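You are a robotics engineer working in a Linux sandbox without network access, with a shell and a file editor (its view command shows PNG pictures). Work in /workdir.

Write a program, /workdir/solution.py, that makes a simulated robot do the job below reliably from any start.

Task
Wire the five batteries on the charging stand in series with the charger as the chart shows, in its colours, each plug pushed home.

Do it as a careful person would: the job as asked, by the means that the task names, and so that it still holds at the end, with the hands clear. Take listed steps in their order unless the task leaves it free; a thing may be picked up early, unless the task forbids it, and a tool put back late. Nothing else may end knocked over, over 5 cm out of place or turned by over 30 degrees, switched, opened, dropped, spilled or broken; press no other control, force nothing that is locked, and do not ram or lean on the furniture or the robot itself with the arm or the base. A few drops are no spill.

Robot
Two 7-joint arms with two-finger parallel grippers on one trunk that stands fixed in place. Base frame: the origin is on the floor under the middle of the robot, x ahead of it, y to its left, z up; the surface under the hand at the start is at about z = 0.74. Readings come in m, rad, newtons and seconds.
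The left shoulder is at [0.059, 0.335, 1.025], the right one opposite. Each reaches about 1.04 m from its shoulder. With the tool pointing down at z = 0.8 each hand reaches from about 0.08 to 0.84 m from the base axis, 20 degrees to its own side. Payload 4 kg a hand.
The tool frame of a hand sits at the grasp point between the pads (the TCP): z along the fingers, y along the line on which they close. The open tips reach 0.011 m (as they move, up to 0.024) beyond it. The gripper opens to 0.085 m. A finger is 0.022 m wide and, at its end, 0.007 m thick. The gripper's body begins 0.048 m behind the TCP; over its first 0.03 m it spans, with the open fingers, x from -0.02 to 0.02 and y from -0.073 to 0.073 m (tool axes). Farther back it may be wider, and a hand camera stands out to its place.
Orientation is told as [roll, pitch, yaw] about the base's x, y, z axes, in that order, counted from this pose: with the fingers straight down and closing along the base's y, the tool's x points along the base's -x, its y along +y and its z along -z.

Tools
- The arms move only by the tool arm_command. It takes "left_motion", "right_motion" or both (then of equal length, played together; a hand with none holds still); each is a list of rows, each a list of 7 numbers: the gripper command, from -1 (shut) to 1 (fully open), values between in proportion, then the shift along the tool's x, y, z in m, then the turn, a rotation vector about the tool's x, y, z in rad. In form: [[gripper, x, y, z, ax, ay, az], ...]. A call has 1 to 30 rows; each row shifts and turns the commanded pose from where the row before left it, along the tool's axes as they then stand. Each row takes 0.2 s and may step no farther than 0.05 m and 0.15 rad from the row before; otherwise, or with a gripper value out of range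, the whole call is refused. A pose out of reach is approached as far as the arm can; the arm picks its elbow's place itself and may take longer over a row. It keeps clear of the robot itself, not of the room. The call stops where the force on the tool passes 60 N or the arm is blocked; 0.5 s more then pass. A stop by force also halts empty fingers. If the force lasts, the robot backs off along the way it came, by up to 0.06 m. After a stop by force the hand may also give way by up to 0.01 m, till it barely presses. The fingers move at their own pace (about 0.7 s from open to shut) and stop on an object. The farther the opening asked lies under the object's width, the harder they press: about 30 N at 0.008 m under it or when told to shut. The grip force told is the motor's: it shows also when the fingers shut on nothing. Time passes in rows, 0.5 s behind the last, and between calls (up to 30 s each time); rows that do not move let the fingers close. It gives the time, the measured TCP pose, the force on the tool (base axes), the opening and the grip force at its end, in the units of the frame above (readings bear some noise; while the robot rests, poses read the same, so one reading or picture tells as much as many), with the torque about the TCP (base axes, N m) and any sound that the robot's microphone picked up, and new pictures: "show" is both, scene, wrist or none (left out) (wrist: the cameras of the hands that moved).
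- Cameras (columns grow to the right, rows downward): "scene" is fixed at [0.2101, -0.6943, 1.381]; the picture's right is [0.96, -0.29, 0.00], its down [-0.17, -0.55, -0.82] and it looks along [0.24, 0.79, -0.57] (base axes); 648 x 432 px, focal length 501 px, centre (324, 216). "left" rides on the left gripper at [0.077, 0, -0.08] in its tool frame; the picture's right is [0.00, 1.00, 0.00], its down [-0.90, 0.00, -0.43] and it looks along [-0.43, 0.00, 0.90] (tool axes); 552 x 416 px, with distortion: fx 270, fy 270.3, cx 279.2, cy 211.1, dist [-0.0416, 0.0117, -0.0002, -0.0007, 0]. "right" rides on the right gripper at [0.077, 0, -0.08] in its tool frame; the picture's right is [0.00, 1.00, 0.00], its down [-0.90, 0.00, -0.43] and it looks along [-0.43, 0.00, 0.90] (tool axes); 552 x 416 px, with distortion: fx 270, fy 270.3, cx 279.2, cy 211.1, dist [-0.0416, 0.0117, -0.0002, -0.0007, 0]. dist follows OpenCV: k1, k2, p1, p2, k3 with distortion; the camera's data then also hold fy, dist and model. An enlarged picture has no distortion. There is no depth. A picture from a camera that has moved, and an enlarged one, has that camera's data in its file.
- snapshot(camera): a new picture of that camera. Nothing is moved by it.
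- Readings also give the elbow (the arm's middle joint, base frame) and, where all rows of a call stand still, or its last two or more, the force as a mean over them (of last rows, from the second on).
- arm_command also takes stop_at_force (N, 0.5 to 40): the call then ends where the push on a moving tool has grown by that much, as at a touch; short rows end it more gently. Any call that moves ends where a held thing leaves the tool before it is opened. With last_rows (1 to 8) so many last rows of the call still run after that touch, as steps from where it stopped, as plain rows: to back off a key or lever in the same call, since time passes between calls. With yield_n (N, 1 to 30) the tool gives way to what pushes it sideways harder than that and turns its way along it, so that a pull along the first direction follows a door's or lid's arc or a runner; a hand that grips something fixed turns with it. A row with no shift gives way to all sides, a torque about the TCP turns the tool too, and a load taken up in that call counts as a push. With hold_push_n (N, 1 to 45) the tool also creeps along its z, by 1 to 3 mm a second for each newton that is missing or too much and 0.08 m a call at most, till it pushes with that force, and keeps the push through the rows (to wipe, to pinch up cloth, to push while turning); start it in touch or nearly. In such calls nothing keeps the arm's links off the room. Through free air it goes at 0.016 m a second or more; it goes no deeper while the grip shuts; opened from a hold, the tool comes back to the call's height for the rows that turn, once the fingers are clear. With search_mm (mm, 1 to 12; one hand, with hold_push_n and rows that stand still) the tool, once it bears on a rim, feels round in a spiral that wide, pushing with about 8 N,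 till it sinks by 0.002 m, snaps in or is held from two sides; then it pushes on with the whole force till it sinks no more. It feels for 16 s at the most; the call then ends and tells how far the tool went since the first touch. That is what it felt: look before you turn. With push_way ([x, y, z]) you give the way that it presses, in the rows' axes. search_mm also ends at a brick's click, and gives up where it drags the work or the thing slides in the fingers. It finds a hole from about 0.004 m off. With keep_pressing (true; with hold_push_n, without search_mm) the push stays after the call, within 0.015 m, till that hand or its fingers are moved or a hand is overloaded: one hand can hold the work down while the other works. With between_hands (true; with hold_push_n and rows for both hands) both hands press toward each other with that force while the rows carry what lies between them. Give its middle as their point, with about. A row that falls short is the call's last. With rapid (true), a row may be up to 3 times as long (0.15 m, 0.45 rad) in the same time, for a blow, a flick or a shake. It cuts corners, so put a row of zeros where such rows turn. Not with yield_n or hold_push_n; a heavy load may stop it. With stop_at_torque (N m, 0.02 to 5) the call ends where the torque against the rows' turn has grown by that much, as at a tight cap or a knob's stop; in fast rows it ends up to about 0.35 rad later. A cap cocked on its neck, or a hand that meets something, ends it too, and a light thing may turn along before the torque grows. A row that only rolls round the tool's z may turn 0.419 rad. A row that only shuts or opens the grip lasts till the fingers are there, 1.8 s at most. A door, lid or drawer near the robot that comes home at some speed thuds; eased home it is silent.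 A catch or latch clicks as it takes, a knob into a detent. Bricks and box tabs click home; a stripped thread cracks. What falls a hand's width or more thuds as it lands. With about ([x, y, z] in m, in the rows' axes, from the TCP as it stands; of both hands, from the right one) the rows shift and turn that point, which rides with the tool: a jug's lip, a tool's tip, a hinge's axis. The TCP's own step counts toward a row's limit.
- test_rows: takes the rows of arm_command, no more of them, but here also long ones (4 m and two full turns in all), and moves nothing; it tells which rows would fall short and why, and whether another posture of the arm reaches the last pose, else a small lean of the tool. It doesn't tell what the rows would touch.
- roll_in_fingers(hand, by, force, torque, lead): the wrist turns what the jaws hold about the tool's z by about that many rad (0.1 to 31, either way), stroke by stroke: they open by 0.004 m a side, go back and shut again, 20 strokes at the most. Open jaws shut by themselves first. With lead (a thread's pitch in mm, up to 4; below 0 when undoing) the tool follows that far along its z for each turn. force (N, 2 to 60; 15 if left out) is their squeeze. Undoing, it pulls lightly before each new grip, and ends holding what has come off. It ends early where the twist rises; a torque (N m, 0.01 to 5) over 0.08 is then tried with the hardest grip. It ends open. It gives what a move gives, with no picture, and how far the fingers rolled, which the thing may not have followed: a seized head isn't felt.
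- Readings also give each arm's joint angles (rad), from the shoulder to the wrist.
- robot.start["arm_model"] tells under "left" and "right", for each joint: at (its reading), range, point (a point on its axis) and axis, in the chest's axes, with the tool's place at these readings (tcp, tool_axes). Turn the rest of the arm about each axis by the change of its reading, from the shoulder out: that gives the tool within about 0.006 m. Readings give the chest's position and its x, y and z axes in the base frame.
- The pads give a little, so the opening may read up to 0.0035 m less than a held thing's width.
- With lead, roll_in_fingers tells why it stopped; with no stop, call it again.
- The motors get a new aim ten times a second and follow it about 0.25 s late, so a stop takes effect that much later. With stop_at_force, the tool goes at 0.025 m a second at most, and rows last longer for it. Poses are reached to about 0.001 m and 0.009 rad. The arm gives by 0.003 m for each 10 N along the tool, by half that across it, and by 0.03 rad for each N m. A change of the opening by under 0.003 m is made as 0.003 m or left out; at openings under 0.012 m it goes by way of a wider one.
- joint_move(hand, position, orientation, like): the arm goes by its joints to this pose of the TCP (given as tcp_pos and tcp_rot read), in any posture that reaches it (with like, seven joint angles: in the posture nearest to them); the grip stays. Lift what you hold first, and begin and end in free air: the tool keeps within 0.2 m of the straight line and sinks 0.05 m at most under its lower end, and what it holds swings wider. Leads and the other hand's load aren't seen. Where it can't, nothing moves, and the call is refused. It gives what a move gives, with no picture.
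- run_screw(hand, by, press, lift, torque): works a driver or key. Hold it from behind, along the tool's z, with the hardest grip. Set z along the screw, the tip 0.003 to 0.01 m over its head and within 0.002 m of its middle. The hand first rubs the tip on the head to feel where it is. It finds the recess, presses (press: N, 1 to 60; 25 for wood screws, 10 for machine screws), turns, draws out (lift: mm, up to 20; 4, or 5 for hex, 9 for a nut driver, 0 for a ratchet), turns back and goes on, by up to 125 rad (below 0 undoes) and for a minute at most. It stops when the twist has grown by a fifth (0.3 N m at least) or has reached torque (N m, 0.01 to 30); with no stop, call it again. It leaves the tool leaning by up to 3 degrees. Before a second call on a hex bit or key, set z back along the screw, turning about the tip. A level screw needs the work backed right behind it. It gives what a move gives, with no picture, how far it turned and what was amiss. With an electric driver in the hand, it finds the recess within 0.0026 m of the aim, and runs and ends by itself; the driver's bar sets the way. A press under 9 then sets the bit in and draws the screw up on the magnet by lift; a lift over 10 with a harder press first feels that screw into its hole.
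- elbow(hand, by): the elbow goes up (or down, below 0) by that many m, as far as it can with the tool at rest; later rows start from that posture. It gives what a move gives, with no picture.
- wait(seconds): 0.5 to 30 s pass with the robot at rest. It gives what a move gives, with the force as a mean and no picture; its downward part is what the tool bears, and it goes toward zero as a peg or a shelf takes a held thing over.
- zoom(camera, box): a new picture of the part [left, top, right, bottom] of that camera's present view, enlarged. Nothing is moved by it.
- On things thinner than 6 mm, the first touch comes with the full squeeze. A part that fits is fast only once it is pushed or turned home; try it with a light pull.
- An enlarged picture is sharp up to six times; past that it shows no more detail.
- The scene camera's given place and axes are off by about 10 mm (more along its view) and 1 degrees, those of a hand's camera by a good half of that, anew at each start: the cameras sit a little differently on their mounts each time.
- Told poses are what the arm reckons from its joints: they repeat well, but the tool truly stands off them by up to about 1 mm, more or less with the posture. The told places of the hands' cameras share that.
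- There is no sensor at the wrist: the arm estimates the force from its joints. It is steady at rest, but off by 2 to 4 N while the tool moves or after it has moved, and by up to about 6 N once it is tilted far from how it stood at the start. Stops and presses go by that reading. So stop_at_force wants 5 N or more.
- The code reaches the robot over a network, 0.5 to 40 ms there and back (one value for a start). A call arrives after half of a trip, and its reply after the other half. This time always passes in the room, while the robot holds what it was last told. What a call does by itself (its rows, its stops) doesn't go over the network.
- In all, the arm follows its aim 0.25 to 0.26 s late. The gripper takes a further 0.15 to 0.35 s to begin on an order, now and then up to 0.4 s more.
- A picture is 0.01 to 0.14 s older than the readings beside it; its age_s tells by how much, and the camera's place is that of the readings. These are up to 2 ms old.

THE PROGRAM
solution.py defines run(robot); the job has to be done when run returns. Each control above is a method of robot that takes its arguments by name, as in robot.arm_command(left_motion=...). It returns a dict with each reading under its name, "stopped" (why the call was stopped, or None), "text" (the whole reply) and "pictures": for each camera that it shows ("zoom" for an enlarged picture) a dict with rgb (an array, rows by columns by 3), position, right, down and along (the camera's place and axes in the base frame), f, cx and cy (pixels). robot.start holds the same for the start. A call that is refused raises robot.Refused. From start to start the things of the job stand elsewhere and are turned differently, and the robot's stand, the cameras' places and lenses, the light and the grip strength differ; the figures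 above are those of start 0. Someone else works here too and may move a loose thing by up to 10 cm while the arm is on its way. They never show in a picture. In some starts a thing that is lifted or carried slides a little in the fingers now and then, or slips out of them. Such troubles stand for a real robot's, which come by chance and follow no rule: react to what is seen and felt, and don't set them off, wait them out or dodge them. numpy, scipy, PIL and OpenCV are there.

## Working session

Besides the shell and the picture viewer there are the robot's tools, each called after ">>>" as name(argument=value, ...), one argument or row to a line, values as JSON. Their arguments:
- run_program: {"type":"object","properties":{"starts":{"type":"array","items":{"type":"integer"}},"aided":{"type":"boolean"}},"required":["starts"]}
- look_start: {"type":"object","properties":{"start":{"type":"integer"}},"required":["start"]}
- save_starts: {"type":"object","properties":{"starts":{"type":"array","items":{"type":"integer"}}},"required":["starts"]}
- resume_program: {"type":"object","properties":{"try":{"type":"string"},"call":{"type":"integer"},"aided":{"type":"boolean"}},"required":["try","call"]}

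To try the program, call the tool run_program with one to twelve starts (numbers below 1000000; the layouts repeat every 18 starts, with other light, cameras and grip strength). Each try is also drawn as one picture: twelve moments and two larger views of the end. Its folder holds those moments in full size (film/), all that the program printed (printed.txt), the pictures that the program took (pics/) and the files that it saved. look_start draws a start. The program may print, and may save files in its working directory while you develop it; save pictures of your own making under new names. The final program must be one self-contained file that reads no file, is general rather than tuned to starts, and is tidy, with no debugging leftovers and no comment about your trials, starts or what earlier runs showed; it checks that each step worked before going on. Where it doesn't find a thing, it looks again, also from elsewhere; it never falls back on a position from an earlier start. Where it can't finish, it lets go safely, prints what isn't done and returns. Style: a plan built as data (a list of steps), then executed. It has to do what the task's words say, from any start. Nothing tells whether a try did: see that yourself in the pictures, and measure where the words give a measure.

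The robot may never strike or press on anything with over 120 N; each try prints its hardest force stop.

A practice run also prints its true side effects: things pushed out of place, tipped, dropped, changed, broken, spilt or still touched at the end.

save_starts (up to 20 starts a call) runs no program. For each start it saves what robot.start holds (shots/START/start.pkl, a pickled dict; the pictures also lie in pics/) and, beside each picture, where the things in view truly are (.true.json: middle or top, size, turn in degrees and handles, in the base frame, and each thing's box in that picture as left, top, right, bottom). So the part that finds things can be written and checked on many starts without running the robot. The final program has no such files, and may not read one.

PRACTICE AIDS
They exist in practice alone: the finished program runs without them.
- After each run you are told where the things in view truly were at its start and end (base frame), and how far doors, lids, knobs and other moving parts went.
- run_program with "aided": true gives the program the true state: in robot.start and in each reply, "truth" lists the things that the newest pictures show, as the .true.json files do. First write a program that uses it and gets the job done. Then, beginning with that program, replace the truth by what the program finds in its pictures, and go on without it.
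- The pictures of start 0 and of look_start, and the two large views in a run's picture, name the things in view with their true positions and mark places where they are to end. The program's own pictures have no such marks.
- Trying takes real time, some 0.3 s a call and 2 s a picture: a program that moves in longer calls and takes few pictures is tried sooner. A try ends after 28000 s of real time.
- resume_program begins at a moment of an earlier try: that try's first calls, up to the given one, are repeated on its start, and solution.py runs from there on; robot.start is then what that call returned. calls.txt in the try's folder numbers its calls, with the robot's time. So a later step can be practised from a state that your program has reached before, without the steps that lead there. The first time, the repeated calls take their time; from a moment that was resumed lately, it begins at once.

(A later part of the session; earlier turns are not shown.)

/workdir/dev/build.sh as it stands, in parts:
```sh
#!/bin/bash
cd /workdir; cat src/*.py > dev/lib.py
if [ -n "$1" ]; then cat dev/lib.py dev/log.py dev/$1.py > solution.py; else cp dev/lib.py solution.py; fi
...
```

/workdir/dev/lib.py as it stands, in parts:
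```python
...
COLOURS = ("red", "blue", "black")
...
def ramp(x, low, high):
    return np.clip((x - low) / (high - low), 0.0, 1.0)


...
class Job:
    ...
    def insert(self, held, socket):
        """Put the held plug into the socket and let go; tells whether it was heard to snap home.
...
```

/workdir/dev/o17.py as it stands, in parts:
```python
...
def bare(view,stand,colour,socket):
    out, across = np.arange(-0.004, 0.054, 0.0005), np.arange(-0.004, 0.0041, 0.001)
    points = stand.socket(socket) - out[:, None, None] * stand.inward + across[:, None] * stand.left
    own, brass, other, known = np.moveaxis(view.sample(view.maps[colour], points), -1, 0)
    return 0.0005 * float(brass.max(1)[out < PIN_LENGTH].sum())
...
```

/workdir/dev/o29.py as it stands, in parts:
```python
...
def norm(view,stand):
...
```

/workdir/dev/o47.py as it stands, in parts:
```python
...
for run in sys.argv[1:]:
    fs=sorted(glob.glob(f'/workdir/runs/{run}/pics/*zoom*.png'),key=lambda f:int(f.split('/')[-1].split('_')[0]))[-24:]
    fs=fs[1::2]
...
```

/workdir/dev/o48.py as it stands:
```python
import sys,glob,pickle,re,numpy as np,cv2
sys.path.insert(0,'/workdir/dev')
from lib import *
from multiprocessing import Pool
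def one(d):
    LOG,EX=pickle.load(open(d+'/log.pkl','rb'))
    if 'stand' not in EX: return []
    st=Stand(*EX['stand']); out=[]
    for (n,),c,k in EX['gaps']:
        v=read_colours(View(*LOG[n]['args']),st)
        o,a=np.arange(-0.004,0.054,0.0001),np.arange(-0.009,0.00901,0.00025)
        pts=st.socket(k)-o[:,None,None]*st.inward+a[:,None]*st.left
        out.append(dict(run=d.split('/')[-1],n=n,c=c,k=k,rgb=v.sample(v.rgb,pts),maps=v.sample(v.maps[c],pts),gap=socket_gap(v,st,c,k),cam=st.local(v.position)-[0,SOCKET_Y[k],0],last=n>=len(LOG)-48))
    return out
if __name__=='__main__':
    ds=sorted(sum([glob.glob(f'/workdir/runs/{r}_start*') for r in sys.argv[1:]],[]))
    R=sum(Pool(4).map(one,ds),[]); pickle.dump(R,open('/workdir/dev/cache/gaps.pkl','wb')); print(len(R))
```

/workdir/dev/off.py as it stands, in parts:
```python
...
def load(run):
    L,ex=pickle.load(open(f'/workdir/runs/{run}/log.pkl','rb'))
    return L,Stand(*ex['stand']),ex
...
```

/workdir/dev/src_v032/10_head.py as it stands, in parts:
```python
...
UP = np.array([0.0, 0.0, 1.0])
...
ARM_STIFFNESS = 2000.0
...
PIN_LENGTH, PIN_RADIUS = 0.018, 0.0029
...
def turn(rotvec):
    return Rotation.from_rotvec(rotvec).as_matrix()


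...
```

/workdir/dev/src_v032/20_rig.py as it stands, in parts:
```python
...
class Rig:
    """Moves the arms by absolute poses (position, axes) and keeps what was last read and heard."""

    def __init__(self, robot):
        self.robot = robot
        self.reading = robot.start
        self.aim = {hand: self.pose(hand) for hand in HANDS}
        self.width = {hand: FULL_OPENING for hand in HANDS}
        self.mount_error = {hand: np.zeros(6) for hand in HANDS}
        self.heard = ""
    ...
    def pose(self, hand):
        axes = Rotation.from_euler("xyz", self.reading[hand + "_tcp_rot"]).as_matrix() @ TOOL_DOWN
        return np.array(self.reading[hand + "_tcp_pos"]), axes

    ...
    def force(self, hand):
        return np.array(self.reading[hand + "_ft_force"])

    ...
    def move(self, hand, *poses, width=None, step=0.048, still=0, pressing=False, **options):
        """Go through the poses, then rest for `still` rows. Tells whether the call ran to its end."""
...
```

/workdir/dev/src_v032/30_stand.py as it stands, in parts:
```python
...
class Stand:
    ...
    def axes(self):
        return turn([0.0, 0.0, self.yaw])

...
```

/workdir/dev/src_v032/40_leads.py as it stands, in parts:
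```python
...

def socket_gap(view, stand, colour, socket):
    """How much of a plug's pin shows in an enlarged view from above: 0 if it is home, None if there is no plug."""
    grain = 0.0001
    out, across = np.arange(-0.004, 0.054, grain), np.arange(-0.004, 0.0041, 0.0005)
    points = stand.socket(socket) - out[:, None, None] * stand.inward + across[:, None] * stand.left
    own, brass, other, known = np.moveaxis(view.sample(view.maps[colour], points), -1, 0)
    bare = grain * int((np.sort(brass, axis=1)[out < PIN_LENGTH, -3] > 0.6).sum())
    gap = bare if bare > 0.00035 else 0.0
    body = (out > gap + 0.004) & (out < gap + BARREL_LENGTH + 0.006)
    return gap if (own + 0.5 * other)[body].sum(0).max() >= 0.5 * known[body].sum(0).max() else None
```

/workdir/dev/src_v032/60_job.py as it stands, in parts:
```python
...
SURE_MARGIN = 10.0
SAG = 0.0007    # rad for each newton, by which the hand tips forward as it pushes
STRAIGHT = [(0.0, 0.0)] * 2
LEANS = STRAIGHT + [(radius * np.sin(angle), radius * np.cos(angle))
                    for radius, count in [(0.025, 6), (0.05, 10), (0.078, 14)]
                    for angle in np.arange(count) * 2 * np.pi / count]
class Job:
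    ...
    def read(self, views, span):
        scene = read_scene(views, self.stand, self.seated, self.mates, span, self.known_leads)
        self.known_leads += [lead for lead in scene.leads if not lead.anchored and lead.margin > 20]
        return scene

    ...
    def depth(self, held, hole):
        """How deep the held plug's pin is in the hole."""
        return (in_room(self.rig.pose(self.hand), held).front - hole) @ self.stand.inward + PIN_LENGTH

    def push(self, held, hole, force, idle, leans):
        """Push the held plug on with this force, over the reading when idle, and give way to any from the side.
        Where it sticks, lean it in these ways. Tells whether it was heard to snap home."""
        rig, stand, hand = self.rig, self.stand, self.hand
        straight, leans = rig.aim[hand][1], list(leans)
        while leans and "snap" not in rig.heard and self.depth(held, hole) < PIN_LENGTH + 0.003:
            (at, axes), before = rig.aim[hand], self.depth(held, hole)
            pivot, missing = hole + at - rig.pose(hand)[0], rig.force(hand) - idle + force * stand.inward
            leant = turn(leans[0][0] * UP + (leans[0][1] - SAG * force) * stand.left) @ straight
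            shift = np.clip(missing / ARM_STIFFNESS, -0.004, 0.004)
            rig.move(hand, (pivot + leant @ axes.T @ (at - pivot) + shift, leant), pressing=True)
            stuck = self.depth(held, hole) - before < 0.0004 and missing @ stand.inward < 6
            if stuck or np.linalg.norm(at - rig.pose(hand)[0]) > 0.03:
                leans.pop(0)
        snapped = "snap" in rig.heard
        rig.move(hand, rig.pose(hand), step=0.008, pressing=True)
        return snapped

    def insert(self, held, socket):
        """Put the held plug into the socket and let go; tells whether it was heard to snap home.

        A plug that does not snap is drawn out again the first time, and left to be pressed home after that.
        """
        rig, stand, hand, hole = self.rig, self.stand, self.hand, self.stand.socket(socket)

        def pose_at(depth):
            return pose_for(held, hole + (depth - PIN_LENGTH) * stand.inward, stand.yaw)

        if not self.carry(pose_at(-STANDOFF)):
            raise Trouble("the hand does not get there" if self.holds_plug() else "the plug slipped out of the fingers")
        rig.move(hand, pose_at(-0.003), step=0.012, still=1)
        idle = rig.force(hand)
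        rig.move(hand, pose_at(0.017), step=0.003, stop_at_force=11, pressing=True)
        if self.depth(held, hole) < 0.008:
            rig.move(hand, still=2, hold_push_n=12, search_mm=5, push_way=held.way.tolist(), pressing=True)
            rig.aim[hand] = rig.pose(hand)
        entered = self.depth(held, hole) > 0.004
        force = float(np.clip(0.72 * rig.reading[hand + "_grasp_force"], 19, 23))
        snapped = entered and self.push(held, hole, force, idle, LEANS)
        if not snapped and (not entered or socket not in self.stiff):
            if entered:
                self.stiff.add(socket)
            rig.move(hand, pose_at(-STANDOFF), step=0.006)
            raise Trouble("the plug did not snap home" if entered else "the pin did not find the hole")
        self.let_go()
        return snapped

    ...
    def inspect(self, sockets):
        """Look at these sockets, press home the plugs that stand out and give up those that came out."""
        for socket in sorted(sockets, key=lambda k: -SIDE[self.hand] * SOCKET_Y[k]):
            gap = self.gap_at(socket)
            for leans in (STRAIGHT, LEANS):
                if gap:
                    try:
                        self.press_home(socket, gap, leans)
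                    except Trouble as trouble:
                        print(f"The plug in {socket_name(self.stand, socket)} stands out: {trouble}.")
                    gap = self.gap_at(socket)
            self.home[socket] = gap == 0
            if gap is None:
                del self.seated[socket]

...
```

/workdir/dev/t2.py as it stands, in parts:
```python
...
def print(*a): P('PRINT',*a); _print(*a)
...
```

View /workdir/pics/m.png

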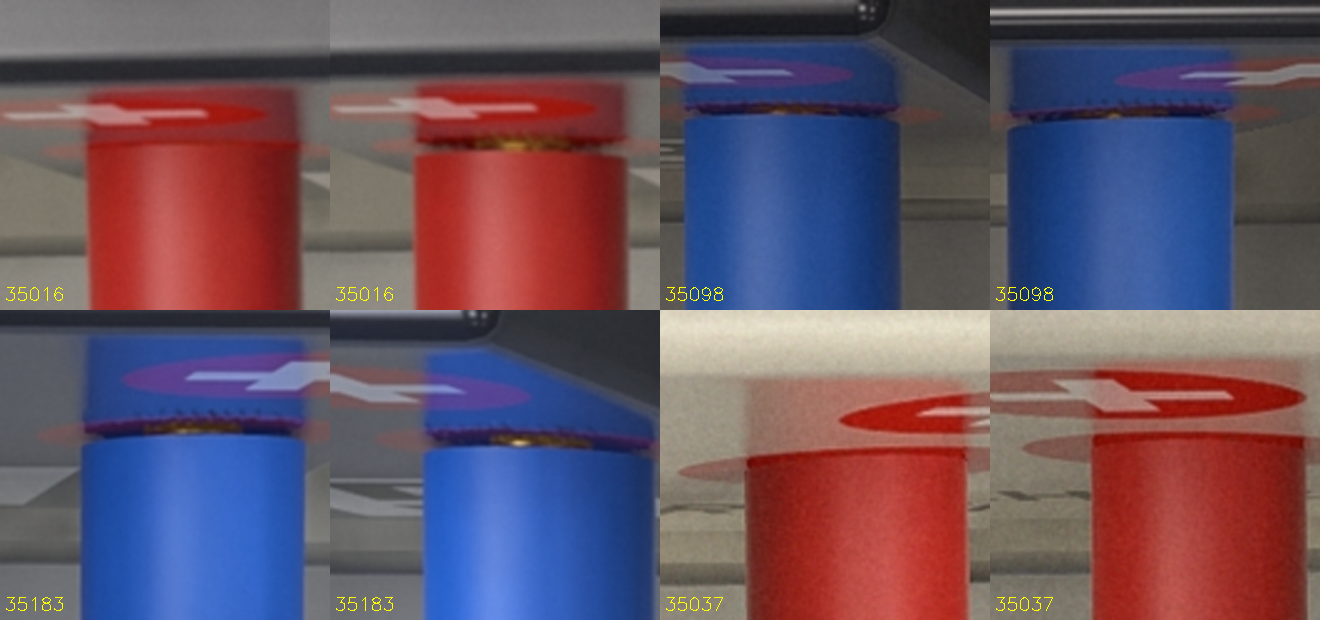

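```bash
cd /workdir && for d in runs/031_* runs/032_*; do echo -n "$(basename $d) $(ls $d/pics | grep -c 'zoom.*png'); "; done; echo; cat > dev/o50.py <<'E'
import sys,glob,cv2,json,numpy as np
rows=[]
for run,y in [('032_start35016',0.134),('032_start35098',-0.078),('032_start35183',-0.204)]:
    fs=sorted(glob.glob(f'/workdir/runs/{run}/pics/*zoom*.png'),key=lambda f:int(f.split('/')[-1].split('_')[0]))
    def off(f):
        j=json.load(open(f[:-4]+'.json')); h,w=cv2.imread(f).shape[:2]
        r=np.array(j['along'])+np.array(j['right'])*(w/2-j['cx'])/j['f']+np.array(j['down'])*(h/2-j['cy'])/j['f']
        p=np.array(j['position']); return abs((p+r*(0.802-p[2])/r[2])[1]-y)
    ims=[]
    for f in [f for f in fs if off(f)<0.016]:
        im=cv2.imread(f); h,w=im.shape[:2]; im=im[:int(h*.3),int(w*.38):int(w*.62)]
        im=cv2.resize(im,(220,206),interpolation=cv2.INTER_CUBIC); cv2.putText(im,run[9:]+' '+f.split('/')[-1][:3],(4,200),0,.6,(0,255,255),1); ims.append(im)
    rows.append(np.hstack((ims+[ims[0]*0]*6)[:6]))
cv2.imwrite('/workdir/pics/m.png',np.vstack(rows))
E
python3 dev/o50.py
```

```text
031_start34002 24; 031_start34022 24; 031_start34042 24; 031_start34067 24; 031_start34087 24; 031_start34106 24; 031_start34111 24; 031_start34131 24; 031_start34151 24; 031_start34171 24; 031_start34190 24; 031_start34210 24; 032_start35016 26; 032_start35037 24; 032_start35058 24; 032_start35079 24; 032_start35098 24; 032_start35117 24; 032_start35118 24; 032_start35138 24; 032_start35158 24; 032_start35183 24; 032_start35203 24; 032_start35222 24; 
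```

View /workdir/pics/m.png

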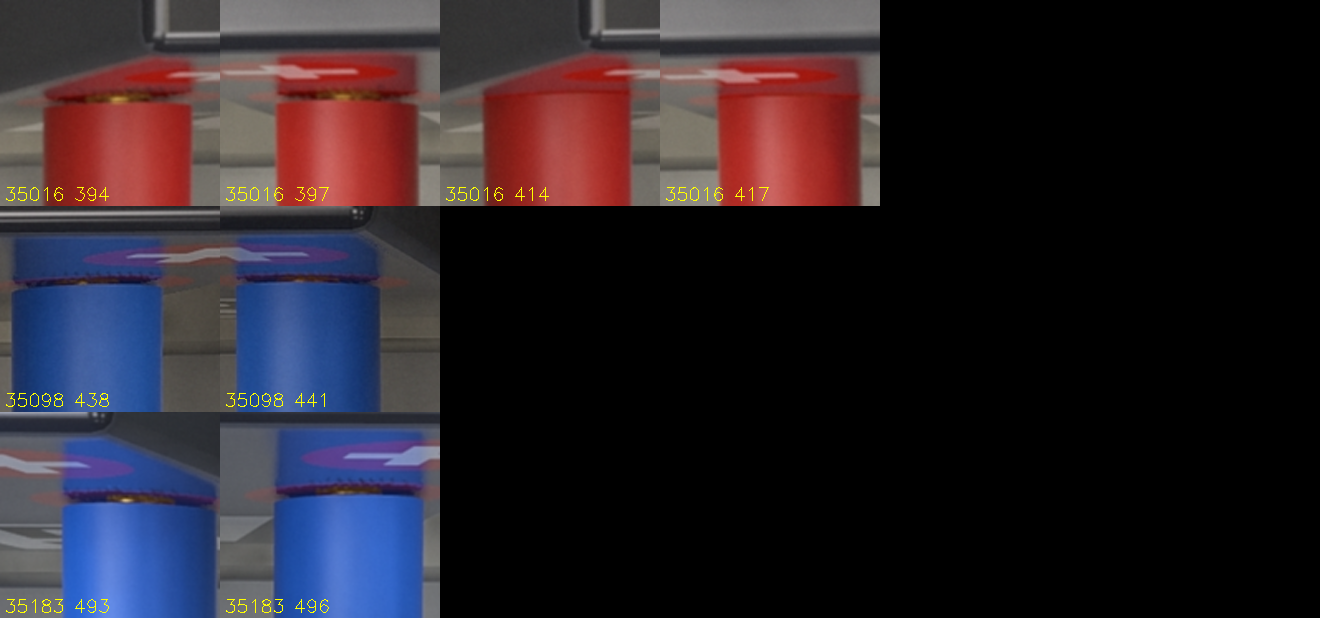

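```bash
cd /workdir && cat > dev/o51.py <<'E'
import sys,glob,pickle,re,json,numpy as np,cv2
sys.path.insert(0,'/workdir/dev')
from lib import *
R=pickle.load(open('/workdir/dev/cache/gaps.pkl','rb'))
o,a=np.arange(-0.004,0.054,0.0001),np.arange(-0.009,0.00901,0.00025)
def prof(rgb,white):
    r,g,b=np.moveaxis(rgb/white,-1,0)
    y=(g-b)/np.minimum(g+b+0.1,1.1); red=(r-g)/(r+g+.1)
    return y,red
for r in R:
    rgb=r['rgb'].astype(np.float32); ok=rgb.sum(-1)>0
    white=np.median(rgb[(o>0.036)[:,None]&(abs(a)>0.005)&ok],axis=0)
    y,red=prof(cv2.GaussianBlur(rgb,(0,0),.6),white)
    c=abs(a)<0.004; near=(o<0.018)
    r['y']=np.sort(y[near][:,c],axis=1)[:,-5]
    r['ym']=np.sort(r['y'])[-3]
    r['bm']=np.sort(np.sort(r['maps'][near][:,c,1],axis=1)[:,-5])[-3]
for c in COLOURS:
    g=sorted([r for r in R if r['c']==c and '32090' not in r['run']],key=lambda r:-r['ym'])
    print(c,len(g),np.percentile([r['ym'] for r in g],[50,90,97]).round(3))
    print('  ',' | '.join('%s/%d y%.2f b%.2f g%s'%(r['run'][9:],r['k'],r['ym'],r['bm'],r['gap'] and round(r['gap']*1e3,1)) for r in g[:22]))
for run,ns in [('032_start35098',(438,441)),('032_start35183',(493,496)),('032_start35016',(394,397,414,417))]:
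    for n in ns:
        im=cv2.imread(glob.glob(f'/workdir/runs/{run}/pics/{n}_*zoom*.png')[0])[...,::-1].astype(np.float32)
        im=cv2.GaussianBlur(im,(0,0),.6); h,w=im.shape[:2]
        white=np.median(im[int(h*.4):].reshape(-1,3),axis=0)
        y,red=prof(im[:int(h*.3),int(w*.45):int(w*.55)],white)
        br=ramp(y,.06,.24)*(1-ramp(red,.25,.4))
        p=np.sort(y,axis=1)[:,-8]; k=p.argmax()
        print(run,n,im.shape,p[k-4:k+5].round(2),np.sort(br,axis=1)[k-4:k+5,-8].round(2))
E
python3 dev/o51.py
```

```text
red 252 [0.166 0.212 0.232]
   15134/0 y0.28 b0.06 g0.0 | 15134/0 y0.26 b0.00 g0.0 | 32044/0 y0.25 b0.00 g0.0 | 32115/0 y0.25 b0.00 g0.0 | 32115/0 y0.24 b0.00 g0.0 | 32044/1 y0.24 b0.00 g0.0 | 32044/0 y0.24 b0.00 g0.0 | 31096/0 y0.23 b0.00 g0.0 | 31136/0 y0.23 b0.00 g0.0 | 32115/1 y0.23 b0.00 g0.0 | 17152/0 y0.22 b0.00 g0.0 | 31096/0 y0.22 b0.00 g0.0 | 33026/1 y0.22 b0.00 g0.0 | 31052/0 y0.22 b0.00 g0.0 | 17152/0 y0.21 b0.00 g0.0 | 33097/0 y0.21 b0.00 g0.0 | 17152/0 y0.21 b0.00 g0.0 | 31036/0 y0.21 b0.00 g0.0 | 33008/0 y0.21 b0.00 g0.0 | 31136/1 y0.21 b0.00 g0.0 | 20016/0 y0.21 b0.00 g0.0 | 31052/0 y0.21 b0.00 g0.0
blue 1018 [-0.235 -0.035 -0.022]
   30091/5 y0.72 b1.00 g4.7 | 30091/5 y0.61 b1.00 g4.8 | 33149/10 y0.39 b1.00 g1.1 | 33149/10 y0.35 b1.00 g1.0 | 31009/6 y0.34 b1.00 g0.6 | 31009/6 y0.30 b1.00 g0.6 | 33084/8 y0.20 b0.78 g0.0 | 33084/8 y0.17 b0.59 g0.0 | 33079/7 y0.16 b0.55 g0.0 | 14125/7 y0.11 b0.35 g0.0 | 33079/3 y0.11 b0.37 g0.0 | 33079/3 y0.06 b0.15 g0.0 | 33079/7 y0.06 b0.09 g0.0 | 32174/2 y0.03 b0.00 g0.0 | 14125/7 y0.00 b0.02 g0.0 | 30091/10 y-0.01 b0.00 g0.0 | 32154/10 y-0.02 b0.00 g0.0 | 30091/6 y-0.02 b0.00 g0.0 | 31027/10 y-0.02 b0.00 g0.0 | 30091/10 y-0.02 b0.00 g0.0 | 31009/10 y-0.02 b0.00 g0.0 | 30006/7 y-0.02 b0.00 g0.0
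black 258 [0.005 0.063 0.143]
   30091/11 y0.46 b1.00 g2.6 | 30091/11 y0.43 b1.00 g2.2 | 30006/9 y0.31 b1.00 g0.7 | 30006/9 y0.30 b1.00 g0.6 | 31014/9 y0.24 b0.92 g0.5 | 31014/9 y0.21 b0.81 g0.5 | 30091/11 y0.19 b0.67 g0.0 | 30091/9 y0.15 b0.04 gNone | 30091/11 y0.14 b0.41 g0.0 | 17152/11 y0.14 b0.43 g0.0 | 17152/11 y0.13 b0.36 g0.0 | 33084/9 y0.11 b0.26 g0.0 | 30091/11 y0.10 b0.16 g0.0 | 30006/11 y0.10 b0.23 g0.0 | 31014/11 y0.10 b0.20 g0.0 | 30006/11 y0.10 b0.21 g0.0 | 17152/11 y0.09 b0.11 g0.0 | 30024/11 y0.08 b0.14 g0.0 | 30155/11 y0.08 b0.09 g0.0 | 31014/11 y0.08 b0.13 g0.0 | 30155/11 y0.08 b0.09 g0.0 | 17152/11 y0.08 b0.08 g0.0
032_start35098 438 (417, 552, 3) [] []
032_start35098 441 (417, 552, 3) [-0.35 -0.28 -0.16 -0.    0.02 -0.11 -0.29 -0.3  -0.37] [0. 0. 0. 0. 0. 0. 0. 0. 0.]
032_start35183 493 (417, 552, 3) [-0.31 -0.24 -0.07  0.14  0.23  0.14 -0.01 -0.22 -0.39] [0.   0.   0.   0.42 0.93 0.46 0.   0.   0.  ]
032_start35183 496 (417, 552, 3) [-0.32 -0.23 -0.08  0.13  0.23  0.11 -0.08 -0.29 -0.37] [0.   0.   0.   0.38 0.93 0.3  0.   0.   0.  ]
032_start35016 394 (417, 552, 3) [0.11 0.23 0.33 0.36 0.36 0.36 0.3  0.2  0.1 ] [0.11 0.51 0.88 1.   1.   1.   1.   0.74 0.15]
032_start35016 397 (417, 552, 3) [0.02 0.08 0.18 0.3  0.38 0.36 0.34 0.31 0.24] [0.   0.   0.08 0.38 0.82 1.   1.   1.   0.71]
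032_start35016 414 (417, 552, 3) [-0.03  0.    0.05  0.1   0.15  0.14  0.1   0.03 -0.02] [0. 0. 0. 0. 0. 0. 0. 0. 0.]
032_start35016 417 (417, 552, 3) [0.08 0.08 0.12 0.14 0.14 0.12 0.08 0.07 0.05] [0. 0. 0. 0. 0. 0. 0. 0. 0.]
```

```bash
cd /workdir && python3 - <<'E'
import re
p='src/60_job.py'; s=open(p).read()
old=s[s.index('        """Push the held plug on with this force'):s.index('    def insert(self')]
new='''        """Push the held plug on with this force, over the reading when idle, and give way to any from the side.
        Where it sticks, lean it in these ways. Tells whether it was heard to snap; one more push follows that."""
        rig, stand, hand = self.rig, self.stand, self.hand
        straight, leans, snapped = rig.aim[hand][1], list(leans), False
        while leans and not snapped and self.depth(held, hole) < PIN_LENGTH + 0.003:
            (at, axes), before, snapped = rig.aim[hand], self.depth(held, hole), "snap" in rig.heard
            pivot, missing = hole + at - rig.pose(hand)[0], rig.force(hand) - idle + force * stand.inward
            leant = turn(leans[0][0] * UP + (leans[0][1] - SAG * force) * stand.left) @ straight
            shift = np.clip(missing / ARM_STIFFNESS, -0.004, 0.004)
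            rig.move(hand, (pivot + leant @ axes.T @ (at - pivot) + shift, leant), pressing=True)
            stuck = self.depth(held, hole) - before < 0.0004 and missing @ stand.inward < 6
            if stuck and "snap" not in rig.heard or np.linalg.norm(at - rig.pose(hand)[0]) > 0.03:
                leans.pop(0)
        snapped |= "snap" in rig.heard
        rig.move(hand, rig.pose(hand), step=0.008, pressing=True)
        return snapped

'''
s=s.replace(old,new)
s=s.replace('''            for leans in (STRAIGHT, LEANS):
                if gap:
''','''            for leans, allowed in [(STRAIGHT, 0.0), (LEANS, PLAY)]:
                if gap is not None and gap > allowed:
''')
s=s.replace("self.home[socket] = gap == 0\n","self.home[socket] = gap is not None and gap <= PLAY\n")
s=s.replace("SAG = 0.0007    # rad","PLAY = 0.00045  # of a plug that has been pressed home\nSAG = 0.0007    # rad")
open(p,'w').write(s)
import glob
for p in glob.glob('src/*.py'):
    s=open(p).read()
    if 'def socket_gap' in s:
        s=s.replace('''    bare = grain * int((np.sort(brass, axis=1)[out < PIN_LENGTH, -3] > 0.6).sum())
    gap = bare if bare > 0.00035 else 0.0
''','''    bare = np.sort(brass, axis=1)[out < PIN_LENGTH, -3] > (0.6 if colour == "black" else 0.25)
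    gap = grain * int(bare.sum()) if bare.sum() > 1 else 0.0
''')
        open(p,'w').write(s)
E
diff -r dev/src_v032 src; bash dev/build.sh t2; python3 dev/o48.py 026 027 028 029 030; python3 - <<'E'
import pickle
R=pickle.load(open('/workdir/dev/cache/gaps.pkl','rb'))
print([(r['run'][9:],r['k'],r['gap'] and round(r['gap']*1e3,1)) for r in R if r['gap']!=0 and '32090' not in r['run']])
E
```

```text
diff -r dev/src_v032/40_leads.py src/40_leads.py
478,479c478,479
<     bare = grain * int((np.sort(brass, axis=1)[out < PIN_LENGTH, -3] > 0.6).sum())
<     gap = bare if bare > 0.00035 else 0.0
---
>     bare = np.sort(brass, axis=1)[out < PIN_LENGTH, -3] > (0.6 if colour == "black" else 0.25)
>     gap = grain * int(bare.sum()) if bare.sum() > 1 else 0.0
diff -r dev/src_v032/60_job.py src/60_job.py
42a43
> PLAY = 0.00045  # of a plug that has been pressed home
280c281
<         Where it sticks, lean it in these ways. Tells whether it was heard to snap home."""
---
>         Where it sticks, lean it in these ways. Tells whether it was heard to snap; one more push follows that."""
282,284c283,285
<         straight, leans = rig.aim[hand][1], list(leans)
<         while leans and "snap" not in rig.heard and self.depth(held, hole) < PIN_LENGTH + 0.003:
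<             (at, axes), before = rig.aim[hand], self.depth(held, hole)
---
>         straight, leans, snapped = rig.aim[hand][1], list(leans), False
>         while leans and not snapped and self.depth(held, hole) < PIN_LENGTH + 0.003:
>             (at, axes), before, snapped = rig.aim[hand], self.depth(held, hole), "snap" in rig.heard
290c291
<             if stuck or np.linalg.norm(at - rig.pose(hand)[0]) > 0.03:
---
>             if stuck and "snap" not in rig.heard or np.linalg.norm(at - rig.pose(hand)[0]) > 0.03:
292c293
<         snapped = "snap" in rig.heard
---
>         snapped |= "snap" in rig.heard
375,376c376,377
<             for leans in (STRAIGHT, LEANS):
<                 if gap:
---
>             for leans, allowed in [(STRAIGHT, 0.0), (LEANS, PLAY)]:
>                 if gap is not None and gap > allowed:
382c383
<             self.home[socket] = gap == 0
---
>             self.home[socket] = gap is not None and gap <= PLAY
1642
[('14125', 7, 0.3), ('30006', 9, 0.7), ('30006', 9, 0.6), ('30091', 11, 2.6), ('30091', 11, 2.2), ('30091', 11, 0.3), ('30091', 9, None), ('30091', 9, None), ('30091', 5, 5.0), ('30091', 5, 4.9), ('31009', 6, 0.8), ('31009', 6, 0.8), ('31014', 9, 0.5), ('31014', 9, 0.5), ('33079', 3, 0.3), ('33079', 7, 0.4), ('33084', 8, 0.4), ('33084', 8, 0.4), ('33149', 10, 1.2), ('33149', 10, 1.2)]
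```

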